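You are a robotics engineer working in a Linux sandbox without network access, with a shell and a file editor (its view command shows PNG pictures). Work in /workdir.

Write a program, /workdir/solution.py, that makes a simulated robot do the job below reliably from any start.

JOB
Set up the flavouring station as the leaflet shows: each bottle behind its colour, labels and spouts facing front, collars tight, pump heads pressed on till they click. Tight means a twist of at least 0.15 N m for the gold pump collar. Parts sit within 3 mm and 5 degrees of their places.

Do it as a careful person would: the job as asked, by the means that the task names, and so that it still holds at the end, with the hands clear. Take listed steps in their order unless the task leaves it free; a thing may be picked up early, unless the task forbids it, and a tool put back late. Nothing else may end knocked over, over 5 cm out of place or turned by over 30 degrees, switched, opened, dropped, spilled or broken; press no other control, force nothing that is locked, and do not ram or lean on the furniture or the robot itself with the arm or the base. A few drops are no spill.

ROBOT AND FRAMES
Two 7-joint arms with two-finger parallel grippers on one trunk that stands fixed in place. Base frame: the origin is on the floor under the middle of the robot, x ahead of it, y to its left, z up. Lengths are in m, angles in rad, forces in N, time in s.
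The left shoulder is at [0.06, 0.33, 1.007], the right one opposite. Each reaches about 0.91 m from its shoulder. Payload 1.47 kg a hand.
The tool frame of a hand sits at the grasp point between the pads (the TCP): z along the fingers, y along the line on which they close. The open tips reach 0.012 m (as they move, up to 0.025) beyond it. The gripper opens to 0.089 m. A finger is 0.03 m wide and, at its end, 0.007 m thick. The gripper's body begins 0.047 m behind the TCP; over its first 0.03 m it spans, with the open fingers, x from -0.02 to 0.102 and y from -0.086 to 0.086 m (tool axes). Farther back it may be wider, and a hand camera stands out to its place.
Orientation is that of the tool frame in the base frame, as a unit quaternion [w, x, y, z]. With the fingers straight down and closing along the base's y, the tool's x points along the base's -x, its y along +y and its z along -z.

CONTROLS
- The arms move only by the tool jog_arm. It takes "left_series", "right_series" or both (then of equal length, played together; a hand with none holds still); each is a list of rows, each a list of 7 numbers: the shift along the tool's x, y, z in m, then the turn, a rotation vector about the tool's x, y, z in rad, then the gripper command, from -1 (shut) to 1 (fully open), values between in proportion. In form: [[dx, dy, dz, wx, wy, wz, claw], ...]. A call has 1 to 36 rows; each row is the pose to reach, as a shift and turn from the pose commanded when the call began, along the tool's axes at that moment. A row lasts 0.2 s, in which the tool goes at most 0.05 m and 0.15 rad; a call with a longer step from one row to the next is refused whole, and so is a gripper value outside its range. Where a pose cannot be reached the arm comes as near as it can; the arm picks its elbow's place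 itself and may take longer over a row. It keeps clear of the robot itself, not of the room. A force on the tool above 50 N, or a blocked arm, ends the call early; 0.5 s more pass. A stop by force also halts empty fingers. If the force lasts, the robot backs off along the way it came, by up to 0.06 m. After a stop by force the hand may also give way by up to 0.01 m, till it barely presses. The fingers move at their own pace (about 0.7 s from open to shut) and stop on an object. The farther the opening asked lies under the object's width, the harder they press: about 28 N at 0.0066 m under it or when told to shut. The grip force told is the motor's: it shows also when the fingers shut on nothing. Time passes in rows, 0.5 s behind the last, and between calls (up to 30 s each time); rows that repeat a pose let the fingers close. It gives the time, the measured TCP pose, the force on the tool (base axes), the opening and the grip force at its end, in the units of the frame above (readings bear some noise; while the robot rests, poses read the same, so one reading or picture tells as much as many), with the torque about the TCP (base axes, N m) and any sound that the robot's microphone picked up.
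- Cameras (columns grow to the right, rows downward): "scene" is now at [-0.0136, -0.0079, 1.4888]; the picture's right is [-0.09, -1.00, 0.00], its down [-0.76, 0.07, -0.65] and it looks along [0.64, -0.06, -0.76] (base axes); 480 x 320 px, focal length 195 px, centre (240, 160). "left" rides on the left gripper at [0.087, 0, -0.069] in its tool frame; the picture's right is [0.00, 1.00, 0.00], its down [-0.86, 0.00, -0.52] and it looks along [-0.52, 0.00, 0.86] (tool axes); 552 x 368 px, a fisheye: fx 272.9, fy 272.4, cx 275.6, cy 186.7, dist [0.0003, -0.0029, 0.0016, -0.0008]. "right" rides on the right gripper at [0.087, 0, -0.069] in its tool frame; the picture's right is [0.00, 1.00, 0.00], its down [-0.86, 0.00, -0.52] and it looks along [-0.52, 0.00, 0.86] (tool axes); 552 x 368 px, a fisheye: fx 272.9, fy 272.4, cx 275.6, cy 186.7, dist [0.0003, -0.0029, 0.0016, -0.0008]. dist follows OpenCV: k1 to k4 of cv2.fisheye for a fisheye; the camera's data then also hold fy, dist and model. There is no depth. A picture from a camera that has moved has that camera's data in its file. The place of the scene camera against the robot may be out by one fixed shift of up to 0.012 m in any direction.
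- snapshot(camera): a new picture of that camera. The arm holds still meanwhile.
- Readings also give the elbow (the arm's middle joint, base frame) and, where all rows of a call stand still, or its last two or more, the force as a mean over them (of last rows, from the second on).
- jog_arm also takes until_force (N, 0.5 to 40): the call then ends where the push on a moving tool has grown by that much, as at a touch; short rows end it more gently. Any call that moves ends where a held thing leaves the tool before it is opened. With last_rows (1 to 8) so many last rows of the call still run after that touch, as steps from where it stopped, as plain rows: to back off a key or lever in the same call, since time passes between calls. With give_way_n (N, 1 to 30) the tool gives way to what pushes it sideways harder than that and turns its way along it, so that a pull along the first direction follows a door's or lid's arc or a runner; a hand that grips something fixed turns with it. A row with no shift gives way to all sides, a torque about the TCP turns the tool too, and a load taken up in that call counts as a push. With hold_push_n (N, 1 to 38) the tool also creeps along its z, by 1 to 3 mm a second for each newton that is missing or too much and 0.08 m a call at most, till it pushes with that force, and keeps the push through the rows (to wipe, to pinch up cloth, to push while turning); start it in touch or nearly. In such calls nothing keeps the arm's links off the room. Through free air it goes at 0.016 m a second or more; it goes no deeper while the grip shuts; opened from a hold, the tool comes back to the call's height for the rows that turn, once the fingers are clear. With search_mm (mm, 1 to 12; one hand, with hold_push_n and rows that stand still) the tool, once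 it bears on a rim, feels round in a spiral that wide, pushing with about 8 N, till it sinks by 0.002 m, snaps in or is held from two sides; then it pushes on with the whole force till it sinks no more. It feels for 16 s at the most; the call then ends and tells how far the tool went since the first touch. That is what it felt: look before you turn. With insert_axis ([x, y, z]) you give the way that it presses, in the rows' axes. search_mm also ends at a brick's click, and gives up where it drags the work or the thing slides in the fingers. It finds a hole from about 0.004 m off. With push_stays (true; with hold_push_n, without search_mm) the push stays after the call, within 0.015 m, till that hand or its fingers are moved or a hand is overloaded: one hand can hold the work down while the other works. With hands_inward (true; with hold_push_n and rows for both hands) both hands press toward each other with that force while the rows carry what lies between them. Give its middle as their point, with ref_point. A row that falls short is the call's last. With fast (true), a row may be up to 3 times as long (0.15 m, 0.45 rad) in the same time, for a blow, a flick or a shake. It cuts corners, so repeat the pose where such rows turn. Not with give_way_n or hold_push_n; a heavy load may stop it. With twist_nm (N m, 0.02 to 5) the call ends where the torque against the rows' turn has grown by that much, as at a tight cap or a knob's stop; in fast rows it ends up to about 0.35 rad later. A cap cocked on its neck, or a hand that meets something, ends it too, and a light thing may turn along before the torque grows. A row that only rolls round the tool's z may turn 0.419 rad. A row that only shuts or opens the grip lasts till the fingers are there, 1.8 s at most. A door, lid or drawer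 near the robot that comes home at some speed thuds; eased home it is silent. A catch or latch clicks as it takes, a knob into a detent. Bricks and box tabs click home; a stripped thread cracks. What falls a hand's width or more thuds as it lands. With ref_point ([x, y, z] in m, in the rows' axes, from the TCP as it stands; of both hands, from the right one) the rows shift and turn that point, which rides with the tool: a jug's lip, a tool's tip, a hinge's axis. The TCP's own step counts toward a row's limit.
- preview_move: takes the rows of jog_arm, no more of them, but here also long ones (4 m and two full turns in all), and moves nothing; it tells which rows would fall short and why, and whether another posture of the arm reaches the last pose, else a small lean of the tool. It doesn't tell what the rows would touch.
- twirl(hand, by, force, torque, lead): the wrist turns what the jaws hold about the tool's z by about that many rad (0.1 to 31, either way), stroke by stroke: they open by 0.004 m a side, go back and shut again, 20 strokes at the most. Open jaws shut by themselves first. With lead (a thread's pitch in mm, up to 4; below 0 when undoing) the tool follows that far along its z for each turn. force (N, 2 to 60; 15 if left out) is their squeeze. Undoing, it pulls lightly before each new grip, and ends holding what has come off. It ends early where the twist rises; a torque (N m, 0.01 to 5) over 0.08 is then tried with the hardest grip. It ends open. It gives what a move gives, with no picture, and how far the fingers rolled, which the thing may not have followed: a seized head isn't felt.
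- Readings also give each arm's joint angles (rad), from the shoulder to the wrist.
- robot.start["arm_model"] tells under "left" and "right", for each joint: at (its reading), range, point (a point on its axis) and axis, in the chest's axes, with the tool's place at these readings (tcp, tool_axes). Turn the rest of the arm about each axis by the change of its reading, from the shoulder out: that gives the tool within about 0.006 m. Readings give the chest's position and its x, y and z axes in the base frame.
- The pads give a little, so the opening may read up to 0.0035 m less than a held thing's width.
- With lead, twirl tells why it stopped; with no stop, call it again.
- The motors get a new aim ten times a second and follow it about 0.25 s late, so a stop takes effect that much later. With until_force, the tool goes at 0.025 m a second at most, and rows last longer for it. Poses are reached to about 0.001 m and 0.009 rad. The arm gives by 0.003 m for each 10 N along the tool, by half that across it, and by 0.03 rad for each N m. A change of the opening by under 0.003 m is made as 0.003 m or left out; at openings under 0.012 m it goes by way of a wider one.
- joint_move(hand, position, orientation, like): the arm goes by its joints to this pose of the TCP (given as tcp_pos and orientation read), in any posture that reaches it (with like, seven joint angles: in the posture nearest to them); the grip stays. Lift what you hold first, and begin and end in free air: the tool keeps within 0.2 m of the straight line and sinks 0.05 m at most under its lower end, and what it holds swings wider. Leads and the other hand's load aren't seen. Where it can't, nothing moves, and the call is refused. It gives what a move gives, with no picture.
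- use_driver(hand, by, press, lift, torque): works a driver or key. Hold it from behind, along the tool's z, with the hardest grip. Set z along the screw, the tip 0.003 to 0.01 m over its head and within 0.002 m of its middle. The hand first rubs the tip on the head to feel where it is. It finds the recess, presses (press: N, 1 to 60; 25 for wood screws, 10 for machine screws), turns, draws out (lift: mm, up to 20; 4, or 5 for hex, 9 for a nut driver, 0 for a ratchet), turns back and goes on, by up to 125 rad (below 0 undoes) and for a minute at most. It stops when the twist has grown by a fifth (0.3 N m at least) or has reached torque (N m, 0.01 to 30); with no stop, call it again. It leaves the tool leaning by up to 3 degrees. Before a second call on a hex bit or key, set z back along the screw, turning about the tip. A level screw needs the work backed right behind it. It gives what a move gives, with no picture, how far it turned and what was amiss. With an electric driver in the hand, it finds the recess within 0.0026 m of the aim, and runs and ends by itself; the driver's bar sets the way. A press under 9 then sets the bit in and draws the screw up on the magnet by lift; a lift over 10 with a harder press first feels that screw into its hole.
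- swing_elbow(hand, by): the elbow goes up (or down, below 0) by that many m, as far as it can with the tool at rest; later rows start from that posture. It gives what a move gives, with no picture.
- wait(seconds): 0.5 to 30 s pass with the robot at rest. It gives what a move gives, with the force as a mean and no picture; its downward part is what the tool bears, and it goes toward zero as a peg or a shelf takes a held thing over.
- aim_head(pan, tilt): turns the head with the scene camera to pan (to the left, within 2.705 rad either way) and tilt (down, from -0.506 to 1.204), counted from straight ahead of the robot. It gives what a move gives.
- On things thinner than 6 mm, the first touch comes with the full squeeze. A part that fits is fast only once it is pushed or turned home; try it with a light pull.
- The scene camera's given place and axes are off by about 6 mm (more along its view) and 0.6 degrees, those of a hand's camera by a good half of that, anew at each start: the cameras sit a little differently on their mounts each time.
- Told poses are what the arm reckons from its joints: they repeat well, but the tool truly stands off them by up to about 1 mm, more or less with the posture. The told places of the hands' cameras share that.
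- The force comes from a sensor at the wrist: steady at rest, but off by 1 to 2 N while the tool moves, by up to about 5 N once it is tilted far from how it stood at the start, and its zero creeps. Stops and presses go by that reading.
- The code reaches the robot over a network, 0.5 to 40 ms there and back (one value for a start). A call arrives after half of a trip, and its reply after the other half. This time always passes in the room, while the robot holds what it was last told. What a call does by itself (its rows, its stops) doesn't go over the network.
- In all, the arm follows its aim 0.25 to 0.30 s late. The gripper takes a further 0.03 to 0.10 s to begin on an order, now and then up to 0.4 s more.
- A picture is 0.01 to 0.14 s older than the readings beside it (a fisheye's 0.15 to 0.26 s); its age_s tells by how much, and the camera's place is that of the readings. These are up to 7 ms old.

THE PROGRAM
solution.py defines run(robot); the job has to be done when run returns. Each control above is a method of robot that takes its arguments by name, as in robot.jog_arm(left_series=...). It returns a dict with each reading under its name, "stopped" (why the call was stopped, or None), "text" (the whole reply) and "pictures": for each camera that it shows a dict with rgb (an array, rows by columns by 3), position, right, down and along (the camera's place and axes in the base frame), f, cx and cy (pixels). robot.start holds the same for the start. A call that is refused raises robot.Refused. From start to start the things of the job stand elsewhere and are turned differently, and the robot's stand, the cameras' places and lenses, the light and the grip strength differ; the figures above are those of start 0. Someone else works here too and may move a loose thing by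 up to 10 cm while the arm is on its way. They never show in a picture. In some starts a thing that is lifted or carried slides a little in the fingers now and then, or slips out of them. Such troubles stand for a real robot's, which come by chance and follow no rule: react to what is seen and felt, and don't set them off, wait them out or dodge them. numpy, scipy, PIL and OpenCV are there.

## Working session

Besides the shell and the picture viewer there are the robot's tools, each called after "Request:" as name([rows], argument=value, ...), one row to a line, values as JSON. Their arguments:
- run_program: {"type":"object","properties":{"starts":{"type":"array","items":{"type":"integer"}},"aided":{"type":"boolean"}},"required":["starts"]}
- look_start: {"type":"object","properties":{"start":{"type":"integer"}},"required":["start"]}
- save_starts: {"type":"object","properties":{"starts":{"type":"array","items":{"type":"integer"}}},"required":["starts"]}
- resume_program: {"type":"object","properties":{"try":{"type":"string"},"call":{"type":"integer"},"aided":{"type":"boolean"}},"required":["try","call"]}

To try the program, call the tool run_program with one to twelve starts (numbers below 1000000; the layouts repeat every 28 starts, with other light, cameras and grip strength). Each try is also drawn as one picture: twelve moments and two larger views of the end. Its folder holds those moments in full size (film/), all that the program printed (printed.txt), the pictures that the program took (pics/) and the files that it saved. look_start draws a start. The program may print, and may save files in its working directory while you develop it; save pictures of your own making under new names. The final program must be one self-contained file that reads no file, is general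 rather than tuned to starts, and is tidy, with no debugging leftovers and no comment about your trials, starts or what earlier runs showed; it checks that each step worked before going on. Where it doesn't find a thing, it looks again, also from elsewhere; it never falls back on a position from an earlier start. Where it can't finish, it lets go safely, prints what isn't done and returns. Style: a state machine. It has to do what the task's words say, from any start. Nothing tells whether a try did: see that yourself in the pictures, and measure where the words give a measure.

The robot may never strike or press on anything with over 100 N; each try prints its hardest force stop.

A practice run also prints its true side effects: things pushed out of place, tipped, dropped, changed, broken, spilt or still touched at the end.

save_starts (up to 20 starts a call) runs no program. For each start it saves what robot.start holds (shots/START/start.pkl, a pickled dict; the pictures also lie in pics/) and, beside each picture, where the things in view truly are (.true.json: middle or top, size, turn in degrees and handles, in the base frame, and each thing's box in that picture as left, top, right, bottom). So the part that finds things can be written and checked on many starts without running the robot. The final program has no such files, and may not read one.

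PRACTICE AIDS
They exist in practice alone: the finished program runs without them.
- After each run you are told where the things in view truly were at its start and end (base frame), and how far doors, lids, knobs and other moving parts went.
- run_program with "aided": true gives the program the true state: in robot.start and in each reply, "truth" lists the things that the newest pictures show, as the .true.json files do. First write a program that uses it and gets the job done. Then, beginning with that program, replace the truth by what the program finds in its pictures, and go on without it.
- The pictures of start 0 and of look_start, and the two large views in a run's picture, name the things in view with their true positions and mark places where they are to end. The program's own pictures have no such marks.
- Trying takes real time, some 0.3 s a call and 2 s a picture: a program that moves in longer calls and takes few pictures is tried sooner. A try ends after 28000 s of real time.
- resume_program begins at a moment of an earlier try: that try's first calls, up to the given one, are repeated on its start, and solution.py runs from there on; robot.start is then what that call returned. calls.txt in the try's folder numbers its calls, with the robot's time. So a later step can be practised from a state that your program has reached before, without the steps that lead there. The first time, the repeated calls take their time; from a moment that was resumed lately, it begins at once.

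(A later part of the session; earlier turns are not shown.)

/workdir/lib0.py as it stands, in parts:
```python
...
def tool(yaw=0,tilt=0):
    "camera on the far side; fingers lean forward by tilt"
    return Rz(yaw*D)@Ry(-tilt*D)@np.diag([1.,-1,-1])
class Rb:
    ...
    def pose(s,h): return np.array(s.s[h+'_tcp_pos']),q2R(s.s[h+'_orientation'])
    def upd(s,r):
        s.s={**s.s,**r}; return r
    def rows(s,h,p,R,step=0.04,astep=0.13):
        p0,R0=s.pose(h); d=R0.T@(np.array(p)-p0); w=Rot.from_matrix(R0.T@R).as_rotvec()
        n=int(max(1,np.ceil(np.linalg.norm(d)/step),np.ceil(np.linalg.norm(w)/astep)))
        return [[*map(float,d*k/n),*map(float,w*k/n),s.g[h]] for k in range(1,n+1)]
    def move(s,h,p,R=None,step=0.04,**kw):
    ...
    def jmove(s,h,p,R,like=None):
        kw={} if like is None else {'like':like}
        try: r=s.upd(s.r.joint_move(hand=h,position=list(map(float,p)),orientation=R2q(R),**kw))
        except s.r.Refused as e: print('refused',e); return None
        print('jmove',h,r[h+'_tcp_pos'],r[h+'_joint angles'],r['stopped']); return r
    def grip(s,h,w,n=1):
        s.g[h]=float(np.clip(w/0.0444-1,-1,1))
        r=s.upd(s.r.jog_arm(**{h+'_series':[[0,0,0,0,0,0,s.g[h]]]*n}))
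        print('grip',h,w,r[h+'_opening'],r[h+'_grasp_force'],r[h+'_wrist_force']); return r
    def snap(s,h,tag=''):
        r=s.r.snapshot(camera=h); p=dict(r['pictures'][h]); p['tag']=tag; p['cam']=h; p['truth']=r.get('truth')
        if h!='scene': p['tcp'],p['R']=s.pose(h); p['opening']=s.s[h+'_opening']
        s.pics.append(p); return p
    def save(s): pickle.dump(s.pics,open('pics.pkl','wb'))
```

View /workdir/v/a.png

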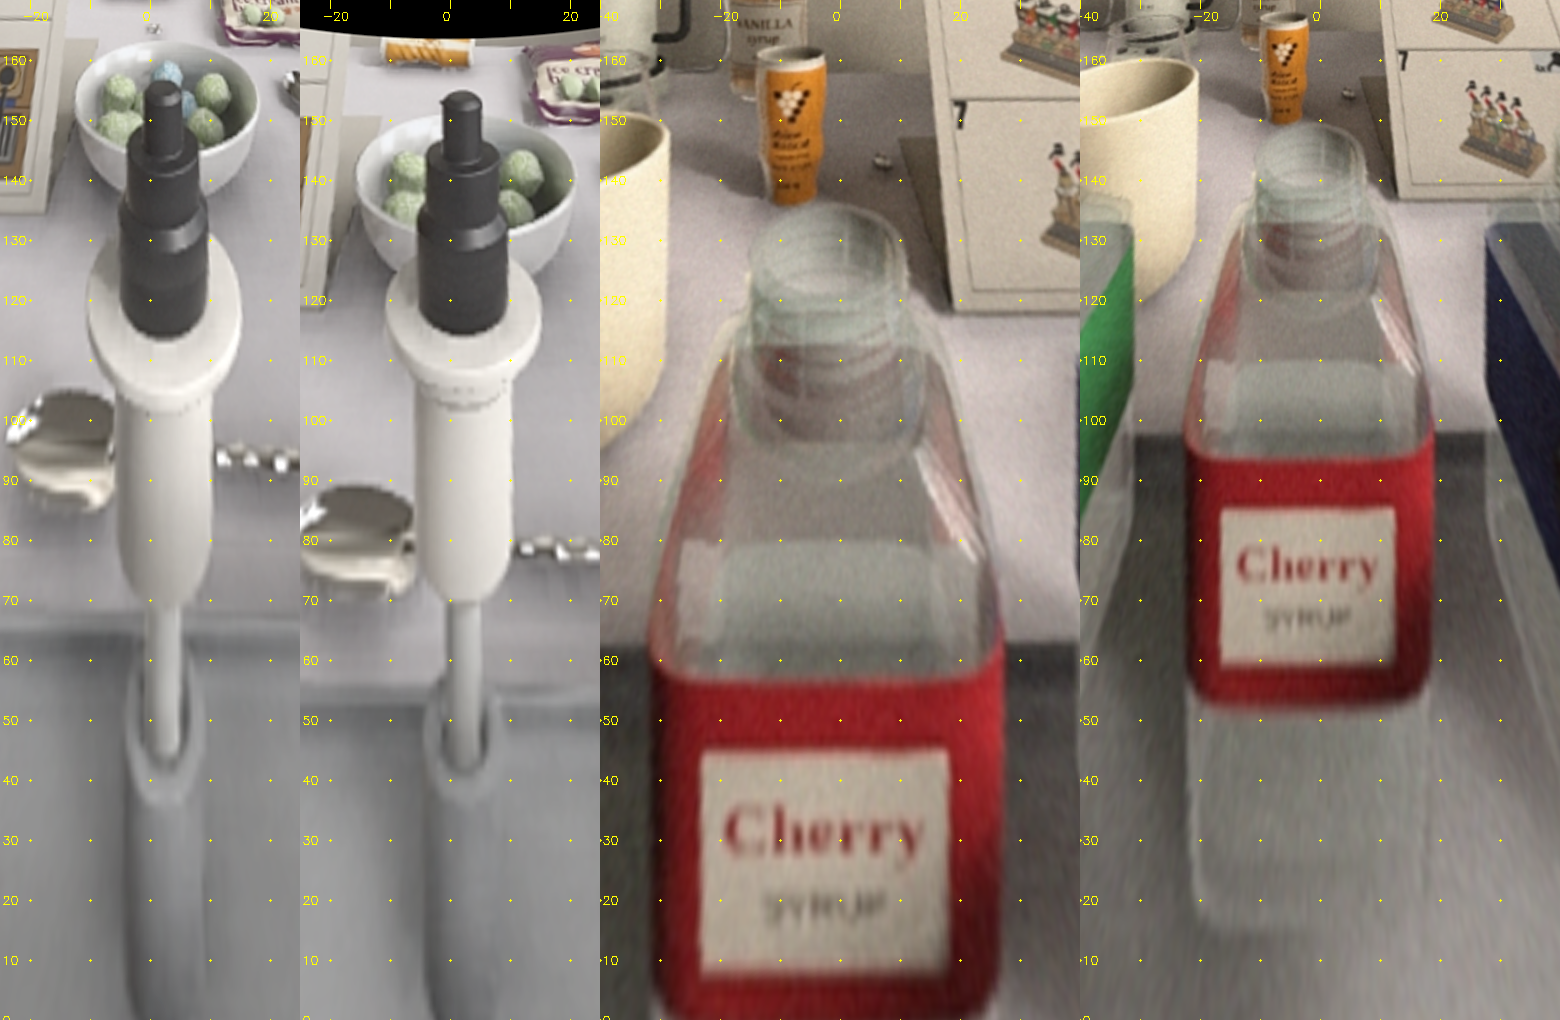

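View /workdir/v/b.png

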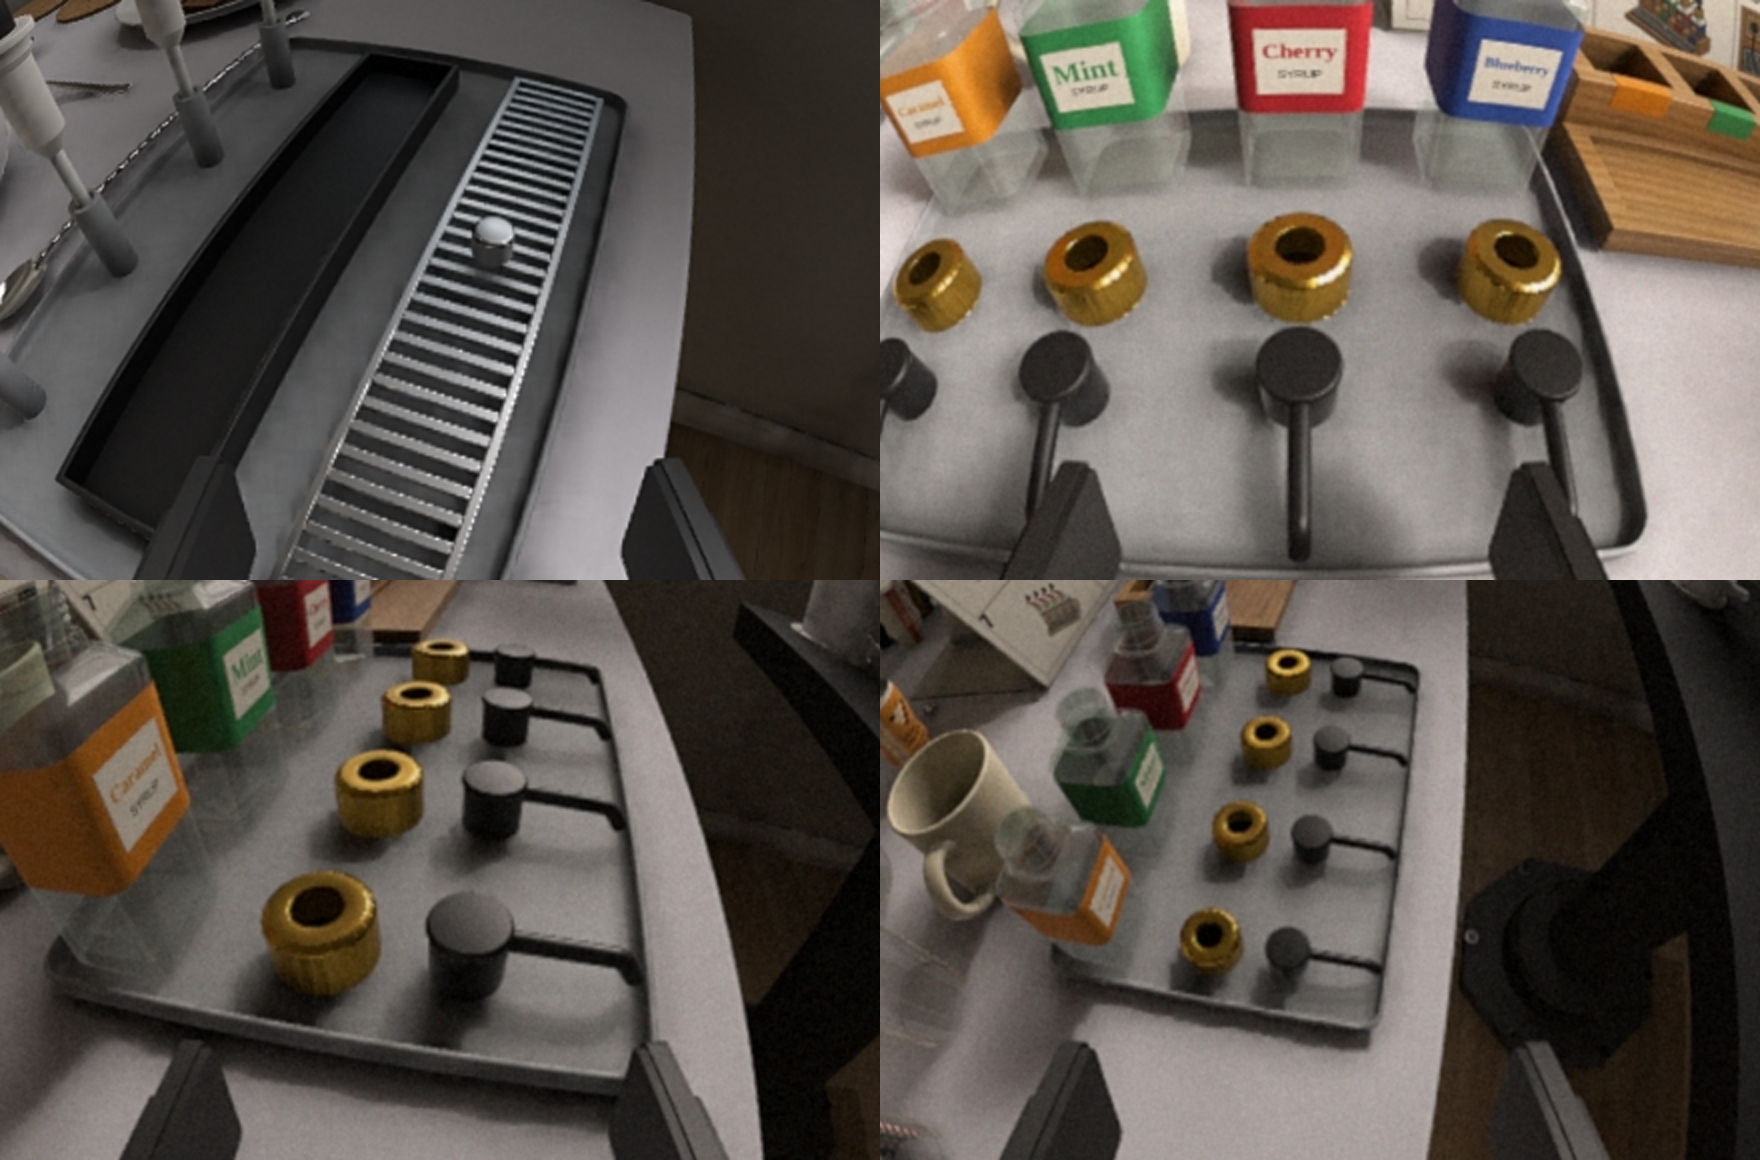

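```bash
cd /workdir; cat >> lib0.py <<'E'
    def settle(s,h,p,R,n=2):
        for i in range(n):
            r=s.upd(s.r.wait(seconds=0.5)); pp,RR=s.pose(h); e=pp-p; a=np.linalg.norm(Rot.from_matrix(RR.T@R).as_rotvec())
            print('   settled',np.round(e*1e3,1),round(a/D,2))
            if np.linalg.norm(e)<0.0003 and a<0.004: break
            s.upd(s.r.jog_arm(**{h+'_series':s.rows(h,p,R)*2}))
    def down(s,h,d,f=5,step=0.001,dirn=(0,0,-1),**kw):
        p0,R=s.pose(h); v=R.T@np.array(dirn,float); n=int(np.ceil(d/step)); done=0
        while done<n:
            k=min(36,n-done); done+=k
            r=s.upd(s.r.jog_arm(**{h+'_series':[[*map(float,v*step*(i+1)),0,0,0,s.g[h]] for i in range(k)]},until_force=f,**kw))
            if r['stopped']: break
        print('down',h,r[h+'_tcp_pos'],'F',r[h+'_wrist_force'],'T',r[h+'_ft_torque'],'op',r[h+'_opening'],'|',r['stopped'],'|',extra(r))
        return r
def extra(r):
    return {k:v for k,v in r.items() if not k.startswith(('left_','right_','chest','head pan')) and k not in('text','pictures','truth','stopped') and 'joints allow' not in k}
def show(r,*names):
    for t in r['truth']:
        if any(n in t['name'] for n in names): print('   T',t['name'],t['centre'],t['yaw'],t['tilt'],t['foot_top_z'])
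E
cat > exp1.py <<'E'
def run(robot):
    b=Rb(robot); A=np.array
    b.jmove('left',[0.42,0.30,1.08],tool(0,20),like=[0,-0.3,0,2.0,0,1.3,0])
    b.jmove('right',[0.40,-0.30,1.08],tool(0,20),like=[0,-0.3,0,2.0,0,1.3,0])
    h='right'
    R=tool(90,20); z=R[:,2]; x=R[:,0]
    def at(corner,R): return A(corner)-0.024*R[:,2]+0.015*R[:,0]
    b.grip(h,0.02)
    c=A([0.555-0.0245,-0.4-0.008,0.761])
    p=at(c,R); b.move(h,p+[0,0,0.05],R); b.settle(h,p+[0,0,0.05],R); b.snap(h,'pan_pre')
    b.move(h,p+[0,0,0.012],R); b.down(h,0.025,4); print('corner z',b.pose(h)[0]-p+c)
    b.move(h,p,R); b.settle(h,p,R)
    b.grip(h,0); b.upd(robot.wait(seconds=0.5)); print(b.s[h+'_wrist_force'])
    b.move(h,p+[0,0,0.06],R); r=b.upd(robot.wait(seconds=1)); print(r[h+'_wrist_force'],r[h+'_ft_torque']); show(b.snap(h,'pan_held'),'pan')
    q=p+[0.64-0.032-0.555,0.305,0.004]
    b.move(h,[p[0],q[1],p[2]+0.06],R)
    b.move(h,q+[0,0,0.015],R); b.settle(h,q+[0,0,0.015],R); show(b.snap(h,'pan_over'),'pan')
    b.down(h,0.03,4);  show(b.snap(h,'pan_in'),'pan','stand')
    b.grip(h,0.012); b.move(h,q+[0,0,0.06],R); show(b.snap(h,'pan_done'),'pan','stand')
    # grate
    R=tool(0,30); p=A([0.477,-0.4,0.769+0.028]); b.grip(h,0.035)
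    b.move(h,p+[0,0,0.06],R); b.settle(h,p+[0,0,0.06],R); b.snap(h,'grate_pre')
    b.move(h,p+[0,0,0.008],R); b.down(h,0.025,4); b.move(h,p,R); b.settle(h,p,R); b.grip(h,0)
    b.move(h,p+[0,0,0.06],R); r=b.upd(robot.wait(seconds=1)); print(r[h+'_wrist_force'],r[h+'_ft_torque']); show(b.snap(h,'grate_held'),'grate')
    q=A([0.608,-0.095,p[2]+0.012])
    b.move(h,[p[0],q[1],p[2]+0.06],R)
    b.move(h,q+[0,0,0.015],R); b.settle(h,q+[0,0,0.015],R); show(b.snap(h,'grate_over'),'grate')
    b.down(h,0.03,4);  show(b.snap(h,'grate_in'),'pan','stand','grate')
    b.grip(h,0.03); b.move(h,q+[0,0,0.06],R); show(b.snap(h,'grate_done'),'pan','stand','grate')
    b.move(h,[0.45,-0.35,1.0],R)
    h='left'; R=tool(-15,35); b.grip(h,0.05)
    for i in range(4):
        p=A([0.617,0.096+0.076*i,0.861+0.028]); q=A([0.679,-0.095-0.099+0.066*i,p[2]+0.045])
        b.move(h,p+[0,0,0.06],R); b.settle(h,p+[0,0,0.06],R); b.snap(h,'bottle_pre')
        b.move(h,p+[0,0,0.008],R)
        b.move(h,p,R); b.settle(h,p,R); b.grip(h,0)
        b.move(h,p+[0,0,0.07],R); r=b.upd(robot.wait(seconds=1)); print(r[h+'_wrist_force'],r[h+'_ft_torque']); show(b.snap(h,'bottle_held'),'bottle')
        b.move(h,q+[0,0,0.02],R); b.move(h,q+[0,0,0.003],R); b.settle(h,q+[0,0,0.003],R); b.snap(h,'bottle_over')
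        b.down(h,0.06,5,0.002); b.grip(h,0.05); b.move(h,q+[0,0,0.02],R); show(b.snap(h,'bottle_done'),'bottle','stand')
    b.save()
E
cat lib0.py exp1.py > solution.py
```

```text
(no output)
```

Request:
run_program(starts=[0], aided=true)

```text
start 0: the program ran to its end; ended at 206 s after 170 calls; force stops 0; side effects: none; picture: runs/006_start0/film.png
truly, at the start (base frame, m): oak syrup stand middle [0.64, -0.095, 0.773], turned -90.0 degrees; square caramel bottle middle [0.617, 0.324, 0.816], turned -90.0 degrees; square mint bottle middle [0.617, 0.248, 0.816], turned -90.0 degrees; square cherry bottle middle [0.617, 0.172, 0.816], turned -90.0 degrees; square blueberry bottle middle [0.617, 0.096, 0.816], turned -90.0 degrees; dip tube pump middle [0.625, -0.295, 0.829], turned -90.0 degrees; dip tube pump middle [0.625, -0.365, 0.829], turned -90.0 degrees; dip tube pump middle [0.625, -0.435, 0.829], turned -90.0 degrees; dip tube pump middle [0.625, -0.505, 0.829], turned -90.0 degrees; black drip pan middle [0.555, -0.4, 0.762], turned -90.0 degrees; steel drip grate middle [0.477, -0.4, 0.773], turned -90.0 degrees; gold pump collar middle [0.545, 0.324, 0.764], turned -90.0 degrees; gold pump collar middle [0.545, 0.248, 0.764], turned -90.0 degrees; gold pump collar middle [0.545, 0.172, 0.764], turned -90.0 degrees; gold pump collar middle [0.545, 0.096, 0.764], turned -90.0 degrees; black pump head middle [0.478, 0.324, 0.765], turned -90.0 degrees
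truly, at the end (base frame, m): oak syrup stand middle [0.64, -0.095, 0.773], turned -90.0 degrees; square caramel bottle middle [0.678, 0.004, 0.824], turned -90.0 degrees; square mint bottle middle [0.678, -0.062, 0.824], turned -90.0 degrees; square cherry bottle middle [0.678, -0.128, 0.824], turned -89.0 degrees; square blueberry bottle middle [0.678, -0.194, 0.824], turned -89.0 degrees; dip tube pump middle [0.625, -0.295, 0.829], turned -90.0 degrees; dip tube pump middle [0.625, -0.365, 0.829], turned -90.0 degrees; dip tube pump middle [0.625, -0.435, 0.829], turned -90.0 degrees; dip tube pump middle [0.625, -0.505, 0.829], turned -90.0 degrees; black drip pan middle [0.609, -0.095, 0.77], turned -90.0 degrees; steel drip grate middle [0.61, -0.095, 0.778], turned -90.0 degrees; gold pump collar middle [0.545, 0.324, 0.764], turned -90.0 degrees; gold pump collar middle [0.545, 0.248, 0.764], turned -90.0 degrees; gold pump collar middle [0.545, 0.172, 0.764], turned -90.0 degrees; gold pump collar middle [0.545, 0.096, 0.764], turned -90.0 degrees; black pump head middle [0.478, 0.324, 0.765], turned -90.0 degrees
0.824] -90.0 0 [0.762, 0.886]
   T square cherry bottle [0.678, -0.128, 0.824] -89.0 0 [0.762, 0.886]
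   T square blueberry bottle [0.678, -0.194, 0.824] -89.0 0 [0.762, 0.886]
move left -> [0.6174 0.3232 0.9477] err [ 0.4 -0.8 -1.3] 0.4deg F [0.1, -0.4, 0.7] T [0.0, 0.05, 0.02] op 0.0499 stop None snd None
   settled [ 0.5  0.1 -0.9] 0.23
   settled [ 0.6  0.  -0.3] 0.5
move left -> [0.6167 0.324  0.8964] err [-0.3  0.  -0.6] 0.2deg F [0.1, 0.0, 0.4] T [-0.03, 0.03, 0.0] op 0.0499 stop None snd None
move left -> [0.6171 0.3241 0.8899] err [0.1 0.1 0.9] 0.2deg F [0.3, 0.0, 0.2] T [-0.03, 0.02, -0.01] op 0.0499 stop None snd None
   settled [-0.1  0.1  0.9] 0.15
   settled [ 0.9  0.  -0.1] 0.15
grip left 0 0.0269 27.6 [-0.1, 0.1, 0.2]
move left -> [0.6165 0.3247 0.9589] err [-0.5  0.7 -0.1] 0.3deg F [0.3, -0.3, -1.5] T [0.0, 0.02, 0.02] op 0.0269 stop None snd None
[0.0, -0.2, -1.3] [-0.01, 0.0, 0.02]
   T square caramel bottle [0.617, 0.324, 0.886] -91.0 0 [0.824, 0.948]
   T square mint bottle [0.678, -0.062, 0.824] -90.0 0 [0.762, 0.886]
   T square cherry bottle [0.678, -0.128, 0.824] -89.0 0 [0.762, 0.886]
   T square blueberry bottle [0.678, -0.194, 0.824] -89.0 0 [0.762, 0.886]
move left -> [0.6804 0.0048 0.9555] err [1.4 0.8 1.5] 0.3deg F [0.2, 0.0, -1.4] T [-0.04, 0.0, -0.01] op 0.0269 stop None snd None
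move left -> [0.6784 0.0029 0.9374] err [-0.6 -1.1  0.4] 0.2deg F [0.2, 0.2, -1.4] T [-0.06, 0.03, -0.02] op 0.0269 stop None snd None
   settled [-0.6 -0.9  0.2] 0.16
   settled [-0.6 -0.9  0.2] 0.16
down left [0.6797, 0.0039, 0.8969] F [0.2, 0.2, 0.7] T [-0.06, 0.01, -0.05] op 0.0269 | stopped in row 24 (left hand): the force on the tool changed by as much as was asked; the commanded pose now lies on the row's line, as far along as the tool got | {'clock': 203.4, 'stopped in row 24 (left hand)': "the force on the tool changed by as much as was asked; the commanded pose now lies on the row's line, as far along as the tool got"}
grip left 0.05 0.0504 0.0 [0.4, 0.0, 0.2]
move left -> [0.6788 0.0034 0.9537] err [-0.2 -0.6 -0.3] 0.4deg F [0.3, -0.2, 0.3] T [-0.03, 0.04, 0.0] op 0.0504 stop None snd None
   T oak syrup stand [0.64, -0.095, 0.773] -90.0 0 [0.75, 0.796]
   T square caramel bottle [0.678, 0.004, 0.824] -90.0 0 [0.762, 0.886]
   T square mint bottle [0.678, -0.062, 0.824] -90.0 0 [0.762, 0.886]
   T square cherry bottle [0.678, -0.128, 0.824] -89.0 0 [0.762, 0.886]
   T square blueberry bottle [0.678, -0.194, 0.824] -89.0 0 [0.762, 0.886]
```

```bash
cd /workdir; cat runs/006*/printed.txt | cut -c1-260 | head -130
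```

```text
jmove left [0.4203, 0.2998, 1.0798] [0.384, -0.703, -0.208, 2.421, -0.229, 1.075, 0.274] None
jmove right [0.4001, -0.3001, 1.0801] [0.195, -0.764, -0.063, 2.468, -0.099, 1.091, 0.171] None
grip right 0.02 0.0196 0.1 [0.4, 0.3, -0.4]
move right -> [ 0.5301 -0.4031  0.8381] err [-0.4 -1.  -0.6] 0.4deg F [0.0, 0.0, 0.4] T [-0.02, 0.0, 0.0] op 0.0196 stop None snd None
   settled [-0.8 -0.8 -0.2] 0.38
   settled [ 0.1 -0.6  0. ] 0.26
move right -> [ 0.5297 -0.4021  0.8009] err [-0.8  0.   0.2] 0.5deg F [-0.6, 0.1, 0.3] T [-0.02, -0.09, -0.02] op 0.0196 stop None snd None
down right [0.5306, -0.4027, 0.7867] F [-0.6, 0.0, 1.0] T [-0.01, -0.03, -0.01] op 0.0196 | stopped in row 17 (right hand): the force on the tool changed by as much as was asked; the commanded pose now lies on the row's line, as far along as the tool got | {'c
corner z [ 0.5306     -0.40858691  0.75901707]
move right -> [ 0.5296 -0.4025  0.7888] err [-0.9 -0.4  0.1] 0.5deg F [0.2, -0.1, 0.3] T [0.0, 0.01, 0.0] op 0.0196 stop None snd None
   settled [-0.7  0.1  0.2] 0.43
   settled [ 0.3  0.1 -0.6] 0.38
grip right 0 0.0028 24.7 [-0.2, -0.1, 0.7]
[-0.6, 0.5, 0.7]
move right -> [ 0.5296 -0.4018  0.8487] err [-0.9  0.3  0. ] 0.4deg F [-0.6, -0.3, -0.4] T [0.04, -0.07, -0.04] op 0.0028 stop None snd None
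[-0.3, -0.3, -0.4] [0.03, -0.03, -0.01]
   T black drip pan [0.554, -0.4, 0.821] -90.0 1 [0.813, 0.83]
move right -> [ 0.5316 -0.0972  0.8487] err [ 1.1 -0.1  0. ] 0.4deg F [-0.3, -0.1, -0.2] T [-0.03, -0.03, -0.01] op 0.0028 stop None snd None
move right -> [ 0.5832 -0.0969  0.8072] err [-0.3  0.2 -0.5] 0.2deg F [-0.1, -0.3, -0.3] T [0.01, 0.01, 0.0] op 0.0028 stop None snd None
   settled [-0.3  0.2 -0.5] 0.34
   settled [-0.6  0.1  0. ] 0.34
   T black drip pan [0.608, -0.095, 0.78] -90.0 0 [0.772, 0.789]
down right [0.5837, -0.0968, 0.7971] F [-0.1, -0.1, 0.4] T [0.02, -0.03, 0.02] op 0.0028 | stopped in row 15 (right hand): the force on the tool changed by as much as was asked; the commanded pose now lies on the row's line, as far along as the tool got | {'cl
   T oak syrup stand [0.64, -0.095, 0.773] -90.0 0 [0.75, 0.796]
   T black drip pan [0.608, -0.095, 0.77] -90.0 0 [0.762, 0.778]
grip right 0.012 0.012 0.0 [-0.1, -0.1, 0.1]
move right -> [ 0.584  -0.0968  0.8527] err [0.5 0.3 0. ] 0.3deg F [0.0, 0.1, 0.2] T [-0.03, 0.0, 0.01] op 0.012 stop None snd None
   T oak syrup stand [0.64, -0.095, 0.773] -90.0 0 [0.75, 0.796]
   T black drip pan [0.608, -0.095, 0.77] -90.0 0 [0.762, 0.778]
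grip right 0.035 0.0347 0.1 [-0.3, 0.2, 0.3]
move right -> [ 0.4767 -0.4     0.8582] err [-0.3  0.   1.2] 0.1deg F [0.0, 0.1, -0.9] T [-0.01, -0.06, -0.02] op 0.0347 stop None snd None
   settled [0.1 0.4 1. ] 0.19
   settled [0.1 0.4 1. ] 0.19
move right -> [ 0.4777 -0.4001  0.8037] err [ 0.7 -0.1 -1.3] 0.6deg F [0.0, 0.3, -0.4] T [-0.05, -0.04, -0.04] op 0.0347 stop None snd None
down right [0.4776, -0.3993, 0.8007] F [-0.4, 0.1, -0.2] T [0.02, -0.08, -0.01] op 0.0347 | stopped in row 6 (right hand): the force on the tool changed by as much as was asked; the commanded pose now lies on the row's line, as far along as the tool got | {'cl
move right -> [ 0.4781 -0.3995  0.8002] err [1.1 0.5 3.2] 0.3deg F [-3.4, 1.2, 11.5] T [0.12, 0.01, 0.07] op 0.0352 stop None snd None
   settled [1.3 0.4 3.4] 0.23
   settled [ 1.2 -1.3  3.6] 0.74
grip right 0 0.0136 27.6 [-4.4, -0.7, 29.0]
move right -> [ 0.4722 -0.3977  0.8457] err [ -4.8   2.3 -11.3] 0.8deg F [-0.6, 0.3, -1.9] T [-0.03, -0.15, -0.03] op 0.0136 stop None snd None
[-0.4, 0.0, -1.7] [0.0, -0.13, -0.02]
   T steel drip grate [0.47, -0.398, 0.818] -90.0 0 [0.805, 0.831]
move right -> [ 0.4771 -0.0951  0.8555] err [ 0.1 -0.1 -1.5] 0.3deg F [-0.7, 0.0, -1.2] T [0.0, -0.12, -0.03] op 0.0136 stop None snd None
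move right -> [ 0.6075 -0.0948  0.8246] err [-0.5  0.2  0.6] 0.3deg F [-0.2, 0.5, -1.2] T [-0.04, -0.06, -0.04] op 0.0136 stop None snd None
   settled [-0.3  0.   0.2] 0.26
   settled [-0.3 -0.1  0.2] 0.26
   T steel drip grate [0.607, -0.095, 0.796] -90.0 0 [0.783, 0.809]
down right [0.6093, -0.0944, 0.8179] F [0.1, 0.3, -0.5] T [0.03, -0.02, -0.04] op 0.0136 | stopped in row 10 (right hand): the force on the tool changed by as much as was asked; the commanded pose now lies on the row's line, as far along as the tool got | {'cl
   T oak syrup stand [0.64, -0.095, 0.773] -90.0 0 [0.75, 0.796]
   T black drip pan [0.608, -0.095, 0.77] -90.0 0 [0.762, 0.778]
   T steel drip grate [0.607, -0.094, 0.791] -90.0 0 [0.778, 0.803]
grip right 0.03 0.0297 0.0 [-0.1, 0.3, -0.3]
move right -> [ 0.607  -0.0952  0.8688] err [-1.  -0.2 -0.2] 0.5deg F [-0.5, 0.3, -0.3] T [-0.04, -0.09, -0.05] op 0.0297 stop None snd None
   T oak syrup stand [0.64, -0.095, 0.773] -90.0 0 [0.75, 0.796]
   T black drip pan [0.609, -0.095, 0.77] -90.0 0 [0.762, 0.778]
   T steel drip grate [0.61, -0.095, 0.778] -90.0 0 [0.766, 0.791]
move right -> [ 0.4502 -0.3489  1.0005] err [0.2 1.1 0.5] 0.3deg F [0.3, 0.2, -0.4] T [-0.01, 0.0, -0.03] op 0.0297 stop None snd None
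grip left 0.05 0.0499 0.2 [0.1, -0.1, -0.2]
move left -> [0.6179 0.0961 0.9493] err [0.9 0.1 0.3] 0.2deg F [0.4, 0.2, 0.6] T [-0.07, 0.03, -0.02] op 0.0499 stop None snd None
   settled [ 0.2  0.1 -0.2] 0.17
   settled [ 0.2  0.1 -0.2] 0.17
move left -> [0.6175 0.0963 0.8969] err [ 0.5  0.3 -0.1] 0.2deg F [-0.1, -0.1, 0.3] T [-0.03, -0.03, 0.0] op 0.0499 stop None snd None
move left -> [0.6163 0.0965 0.8887] err [-0.7  0.5 -0.3] 0.6deg F [0.4, -0.3, 0.3] T [0.0, 0.04, 0.01] op 0.0499 stop None snd None
   settled [-0.8  0.4  0. ] 0.63
   settled [ 0.2 -0.9 -0.1] 0.15
grip left 0 0.0269 28.6 [-0.2, -0.6, 0.1]
move left -> [0.6165 0.0959 0.9588] err [-0.5 -0.1 -0.2] 0.2deg F [0.1, 0.1, -1.9] T [-0.07, -0.01, -0.02] op 0.0269 stop None snd None
[0.0, -0.2, -1.5] [-0.02, -0.02, 0.01]
   T square caramel bottle [0.617, 0.324, 0.816] -90.0 0 [0.754, 0.878]
   T square mint bottle [0.617, 0.248, 0.816] -90.0 0 [0.754, 0.878]
   T square cherry bottle [0.617, 0.172, 0.816] -90.0 0 [0.754, 0.878]
   T square blueberry bottle [0.616, 0.096, 0.886] -89.0 0 [0.824, 0.948]
move left -> [ 0.6797 -0.1935  0.9546] err [0.7 0.5 0.6] 0.2deg F [0.0, -0.1, -1.5] T [-0.03, -0.03, 0.0] op 0.0269 stop None snd None
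move left -> [ 0.6792 -0.194   0.9348] err [ 0.2  0.  -2.2] 0.2deg F [0.2, 0.0, -1.7] T [-0.06, -0.02, -0.01] op 0.0269 stop None snd None
   settled [ 0.2  0.  -1.7] 0.31
   settled [-0.3 -0.3  0.6] 0.55
down left [0.6794, -0.1944, 0.8971] F [-0.2, 0.3, 0.1] T [-0.05, 0.0, -0.07] op 0.0269 | stopped in row 22 (left hand): the force on the tool changed by as much as was asked; the commanded pose now lies on the row's line, as far along as the tool got | {'clock
grip left 0.05 0.0499 0.1 [0.3, 0.2, 0.2]
move left -> [ 0.6789 -0.1932  0.9537] err [-0.1  0.8 -0.3] 0.2deg F [0.0, 0.0, -0.2] T [-0.05, -0.04, 0.0] op 0.0499 stop None snd None
   T oak syrup stand [0.64, -0.095, 0.773] -90.0 0 [0.75, 0.796]
   T square caramel bottle [0.617, 0.324, 0.816] -90.0 0 [0.754, 0.878]
   T square mint bottle [0.617, 0.248, 0.816] -90.0 0 [0.754, 0.878]
   T square cherry bottle [0.617, 0.172, 0.816] -90.0 0 [0.754, 0.878]
   T square blueberry bottle [0.678, -0.194, 0.824] -89.0 0 [0.762, 0.886]
move left -> [0.6157 0.1712 0.9512] err [-1.3 -0.8  2.2] 0.3deg F [0.3, -0.6, 0.0] T [0.02, 0.0, 0.04] op 0.0499 stop None snd None
   settled [-0.8 -0.5  1.2] 0.15
   settled [-0.1 -0.6  0.2] 0.39
move left -> [0.6174 0.1724 0.897 ] err [0.4 0.4 0. ] 0.1deg F [0.2, -0.2, 0.0] T [-0.03, -0.01, 0.0] op 0.0499 stop None snd None
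move left -> [0.617  0.1721 0.889 ] err [0.  0.1 0. ] 0.2deg F [0.3, 0.2, 0.0] T [-0.07, 0.0, -0.03] op 0.0499 stop None snd None
   settled [-0.1  0.2  0.1] 0.17
grip left 0 0.0269 27.3 [0.4, 0.1, 0.1]
move left -> [0.6164 0.1722 0.9585] err [-0.6  0.2 -0.5] 0.2deg F [0.2, 0.1, -1.4] T [-0.05, 0.02, -0.01] op 0.0269 stop None snd None
[0.2, 0.1, -1.5] [-0.05, 0.0, -0.02]
   T square caramel bottle [0.617, 0.324, 0.816] -90.0 0 [0.754, 0.878]
   T square mint bottle [0.617, 0.248, 0.816] -90.0 0 [0.754, 0.878]
   T square cherry bottle [0.617, 0.172, 0.885] -90.0 0 [0.823, 0.948]
   T square blueberry bottle [0.678, -0.194, 0.824] -89.0 0 [0.762, 0.886]
move left -> [ 0.6789 -0.1276  0.9552] err [-0.1  0.4  1.2] 0.2deg F [0.0, 0.2, -1.5] T [-0.06, -0.01, -0.02] op 0.0269 stop None snd None
move left -> [ 0.6793 -0.128   0.9365] err [ 0.3  0.  -0.5] 0.4deg F [-0.2, 0.0, -1.2] T [-0.03, -0.02, 0.0] op 0.0269 stop None snd None
   settled [ 0.3 -0.1 -0.4] 0.26
   settled [-0.5 -0.1  0.2] 0.26
down left [0.6792, -0.1283, 0.8975] F [0.1, 0.1, 0.2] T [-0.07, -0.04, -0.02] op 0.0269 | stopped in row 23 (left hand): the force on the tool changed by as much as was asked; the commanded pose now lies on the row's line, as far along as the tool got | {'cloc
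grip left 0.05 0.0499 0.1 [0.1, -0.2, 0.2]
move left -> [ 0.679  -0.1273  0.9532] err [ 0.   0.7 -0.8] 0.3deg F [0.0, -0.2, 0.1] T [-0.01, -0.02, 0.01] op 0.0499 stop None snd None
   T oak syrup stand [0.64, -0.095, 0.773] -90.0 0 [0.75, 0.796]
   T square caramel bottle [0.617, 0.324, 0.816] -90.0 0 [0.754, 0.878]
   T square mint bottle [0.617, 0.248, 0.816] -90.0 0 [0.754, 0.878]
   T square cherry bottle [0.678, -0.128, 0.824] -89.0 0 [0.762, 0.886]
   T square blueberry bottle [0.678, -0.194, 0.824] -89.0 0 [0.762, 0.886]
move left -> [0.6173 0.2474 0.9491] err [ 0.3 -0.6  0.1] 0.4deg F [0.0, -0.4, 0.5] T [0.03, 0.0, 0.03] op 0.0499 stop None snd None
   settled [ 0.8 -0.7 -0. ] 0.23
   settled [-0.3  0.1 -0.3] 0.23
move left -> [0.617  0.2482 0.8977] err [0.  0.2 0.7] 0.3deg F [0.2, 0.1, 0.3] T [-0.07, 0.02, -0.03] op 0.0499 stop None snd None
move left -> [0.6171 0.2476 0.8887] err [ 0.1 -0.4 -0.3] 0.4deg F [0.5, -0.2, 0.3] T [-0.03, 0.06, -0.01] op 0.0499 stop None snd None
   settled [ 0.2  0.  -0.2] 0.42
   settled [ 0.1  0.1 -0.2] 0.38
grip left 0 0.0269 28.1 [0.4, -0.2, 0.0]
move left -> [0.6166 0.2493 0.9588] err [-0.4  1.3 -0.2] 0.3deg F [0.2, -0.1, -1.5] T [-0.01, 0.0, 0.02] op 0.0269 stop None snd None
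[0.3, 0.1, -1.4] [-0.05, 0.03, -0.02]
   T square caramel bottle [0.617, 0.324, 0.816] -90.0 0 [0.754, 0.878]
   T square mint bottle [0.616, 0.248, 0.886] -90.0 0 [0.824, 0.949]
   T square cherry bottle [0.678, -0.128, 0.824] -89.0 0 [0.762, 0.886]
   T square blueberry bottle [0.678, -0.194, 0.824] -89.0 0 [0.762, 0.886]
move left -> [ 0.6804 -0.0619  0.9549] err [1.4 0.1 0.9] 0.2deg F [0.6, -0.1, -1.2] T [-0.03, 0.07, 0.0] op 0.0269 stop None snd None
move left -> [ 0.6785 -0.0621  0.9371] err [-0.5 -0.1  0.1] 0.3deg F [0.3, -0.1, -1.3] T [-0.04, 0.05, 0.0] op 0.0269 stop None snd None
   settled [-0.5  0.2  0. ] 0.16
   settled [-0.5  0.2 -0.1] 0.16
down left [0.6796, -0.0625, 0.9016] F [0.8, -0.5, -2.2] T [-0.09, -0.02, -0.1] op 0.0269 | stopped in row 19 (left hand): the force on the tool changed by as much as was asked; the commanded pose now lies on the row's line, as far along as the tool got | {'clo
grip left 0.05 0.0499 0.1 [0.4, 0.0, 0.0]
move left -> [ 0.6792 -0.0621  0.9534] err [ 0.2 -0.1 -0.6] 0.5deg F [0.4, -0.1, -0.2] T [-0.03, 0.02, 0.0] op 0.0499 stop None snd None
```

```bash
cd /workdir; sed -i "s/'|',r\['stopped'\],'|',extra(r))/'|',(r['stopped'] or '')[:60],'|',extra(r))/; s/not k.startswith(('left_','right_','chest','head pan'))/not k.startswith(('left_','right_','chest','head pan','stopped'))/" lib0.py
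cat > exp1.py <<'E'
def run(robot):
    b=Rb(robot); A=np.array
    b.move('left',[0.5,0.35,1.0],tool(0,35))
    h='right'; R=tool(15,35); b.grip(h,0.04)
    for i in range(4):
        p=A([0.625,-0.295-0.07*i,0.872+0.028]); q=A([0.678,-0.095+0.099-0.066*i,p[2]+0.145])
        b.move(h,p+[0,0,0.06],R); b.settle(h,p+[0,0,0.06],R,1)
        if i==0: b.snap(h,'pump_pre')
        b.move(h,p,R); b.settle(h,p,R,1); b.grip(h,0)
        b.move(h,p+[0,0,0.07],R); r=b.upd(robot.wait(seconds=0.5)); print(r[h+'_wrist_force'],r[h+'_ft_torque']); show(r,'pump')
        b.move(h,p+[0,0,0.15],R); b.move(h,q,R); b.settle(h,q,R,1)
        if i<2: show(b.snap(h,'pump_over'),'dip')
        b.move(h,q-[0,0,0.06],R)
        b.down(h,0.09,4,0.002)
        if i<2: show(b.snap(h,'pump_in'),'dip')
        b.grip(h,0.04); b.move(h,q-[0,0,0.06],R)
    show(b.snap(h,'pump_done'),'dip','bottle')
    b.move(h,[0.5,-0.35,1.0],tool(0,35))
    h='left'; R=tool(-15,35); b.grip(h,0.056)
    p=A([0.545,0.324,0.757+0.028]); q=A([0.678,0.004,0.93+0.031])
    b.move(h,p+[0,0,0.06],R); b.settle(h,p+[0,0,0.06],R,1); b.snap(h,'collar_pre')
    b.move(h,p,R); b.settle(h,p,R,1); b.grip(h,0)
    b.move(h,p+[0,0,0.18],R); show(b.snap(h,'collar_held'),'collar')
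    b.move(h,q,R); b.settle(h,q,R); b.snap(h,'collar_over')
    r=b.down(h,0.07,4,0.002); print(r['text']); show(b.snap(h,'collar_on'),'collar','dip')
    b.save()
E
cat lib0.py exp1.py > solution.py
```

```text
(no output)
```

Request:
resume_program(try="006_start0", call=170, aided=true)

```text
start 0: the program ran to its end; ended at 348 s after 96 calls; force stops 0; side effects: ss collar is still touched; picture: runs/007_start0/film.png
truly, at the start (base frame, m): oak syrup stand middle [0.64, -0.095, 0.773], turned -90.0 degrees; square caramel bottle middle [0.617, 0.324, 0.816], turned -90.0 degrees; square mint bottle middle [0.617, 0.248, 0.816], turned -90.0 degrees; square cherry bottle middle [0.617, 0.172, 0.816], turned -90.0 degrees; square blueberry bottle middle [0.617, 0.096, 0.816], turned -90.0 degrees; dip tube pump middle [0.625, -0.295, 0.829], turned -90.0 degrees; dip tube pump middle [0.625, -0.365, 0.829], turned -90.0 degrees; dip tube pump middle [0.625, -0.435, 0.829], turned -90.0 degrees; dip tube pump middle [0.625, -0.505, 0.829], turned -90.0 degrees; black drip pan middle [0.555, -0.4, 0.762], turned -90.0 degrees; steel drip grate middle [0.477, -0.4, 0.773], turned -90.0 degrees; gold pump collar middle [0.545, 0.324, 0.764], turned -90.0 degrees; gold pump collar middle [0.545, 0.248, 0.764], turned -90.0 degrees; gold pump collar middle [0.545, 0.172, 0.764], turned -90.0 degrees; gold pump collar middle [0.545, 0.096, 0.764], turned -90.0 degrees; black pump head middle [0.478, 0.324, 0.765], turned -90.0 degrees
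truly, at the end (base frame, m): oak syrup stand middle [0.64, -0.095, 0.773], turned -90.0 degrees; square caramel bottle middle [0.677, 0.004, 0.824], turned -90.0 degrees; square mint bottle middle [0.678, -0.062, 0.824], turned -90.0 degrees; square cherry bottle middle [0.678, -0.128, 0.824], turned -89.0 degrees; square blueberry bottle middle [0.678, -0.194, 0.824], turned -89.0 degrees; dip tube pump middle [0.677, 0.004, 0.849], turned -89.0 degrees; dip tube pump middle [0.677, -0.061, 0.849], turned -90.0 degrees; dip tube pump middle [0.678, -0.128, 0.849], turned -90.0 degrees; dip tube pump middle [0.678, -0.195, 0.849], turned -90.0 degrees; black drip pan middle [0.609, -0.095, 0.77], turned -90.0 degrees; steel drip grate middle [0.61, -0.095, 0.778], turned -90.0 degrees; gold pump collar middle [0.677, 0.004, 0.891], turned -90.0 degrees; gold pump collar middle [0.545, 0.25, 0.764], turned -90.0 degrees; gold pump collar middle [0.545, 0.174, 0.764], turned -90.0 degrees; gold pump collar middle [0.545, 0.098, 0.764], turned -90.0 degrees; black pump head middle [0.478, 0.326, 0.765], turned -90.0 degrees
 0.3
move left -> [0.5443 0.3228 0.7854] err [-0.7 -1.2  0.4] 0.3deg F [0.8, -1.5, 0.7] T [-0.08, 0.03, -0.05] op 0.0559 stop None snd None
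   settled [-1.1 -0.2  0. ] 0.48
grip left 0 0.0347 28.1 [0.2, 0.0, 0.5]
move left -> [0.5445 0.3226 0.9648] err [-0.5 -1.4 -0.2] 0.5deg F [0.2, -0.1, 0.4] T [-0.03, 0.03, -0.01] op 0.0347 stop None snd None
   T gold pump collar [0.543, 0.323, 0.944] -90.0 1 [0.933, 0.955]
   T gold pump collar [0.545, 0.25, 0.764] -90.0 0 [0.754, 0.775]
   T gold pump collar [0.545, 0.174, 0.764] -90.0 0 [0.754, 0.775]
   T gold pump collar [0.545, 0.098, 0.764] -90.0 0 [0.754, 0.775]
move left -> [0.6793 0.0066 0.9619] err [1.3 2.6 0.9] 0.1deg F [0.4, -0.3, 0.2] T [-0.01, 0.05, 0.0] op 0.0347 stop None snd None
   settled [1.3 2.7 0.8] 0.13
   settled [-0.2 -1.6  0.4] 0.13
down left [0.6781, 0.0039, 0.9122] F [0.6, 0.0, 1.3] T [-0.03, 0.06, -0.04] op 0.0347 | stopped in row 28 (left hand): the force on the tool changed | {'clock': 347.8}
clock: 347.8
left_tcp_pos: [0.6781, 0.0039, 0.9122]
left_orientation: [0.038, 0.945, -0.123, 0.299]
left_wrist_force: [0.6, 0.0, 1.3]
left_ft_torque: [-0.03, 0.06, -0.04]
left_opening: 0.0347
left_grasp_force: 28.7
left_joint angles: [0.873, 0.545, -0.412, 1.773, 0.099, 0.272, 0.23]
left_elbow: [0.1999, 0.1959, 1.2329]
right_tcp_pos: [0.5003, -0.3497, 0.9997]
right_orientation: [-0.002, 0.954, 0.0, 0.301]
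right_wrist_force: [-0.1, 0.3, -0.4]
right_ft_torque: [-0.03, -0.05, -0.05]
right_opening: 0.0405
right_grasp_force: 0.3
right_joint angles: [-2.262, 0.747, 2.244, 2.578, -1.005, 0.628, 0.661]
right_elbow: [-0.02, -0.4913, 1.2441]
left joints allow a turn about the tool's z of: [4.014, -3.491]
chest position: [-0.0, 0.0, 1.0071]
chest axes: [[1.0, 0.0, 0.0], [0.0, 1.0, 0.0], [0.0, 0.0, 1.0]]
head pan, tilt: [-0.089, 0.869]
stopped in row 28 (left hand): the force on the tool changed by as much as was asked; the commanded pose now lies on the row's line, as far along as the tool got
   T dip tube pump [0.677, 0.004, 0.849] -89.0 0 [0.774, 0.924]
   T dip tube pump [0.677, -0.061, 0.849] -90.0 0 [0.774, 0.924]
   T dip tube pump [0.678, -0.128, 0.849] -90.0 0 [0.774, 0.924]
   T dip tube pump [0.678, -0.195, 0.849] -90.0 0 [0.774, 0.924]
   T gold pump collar [0.677, 0.004, 0.891] -90.0 0 [0.881, 0.902]
   T gold pump collar [0.545, 0.25, 0.764] -90.0 0 [0.754, 0.775]
   T gold pump collar [0.545, 0.174, 0.764] -90.0 0 [0.754, 0.775]
   T gold pump collar [0.545, 0.098, 0.764] -90.0 0 [0.754, 0.775]
```

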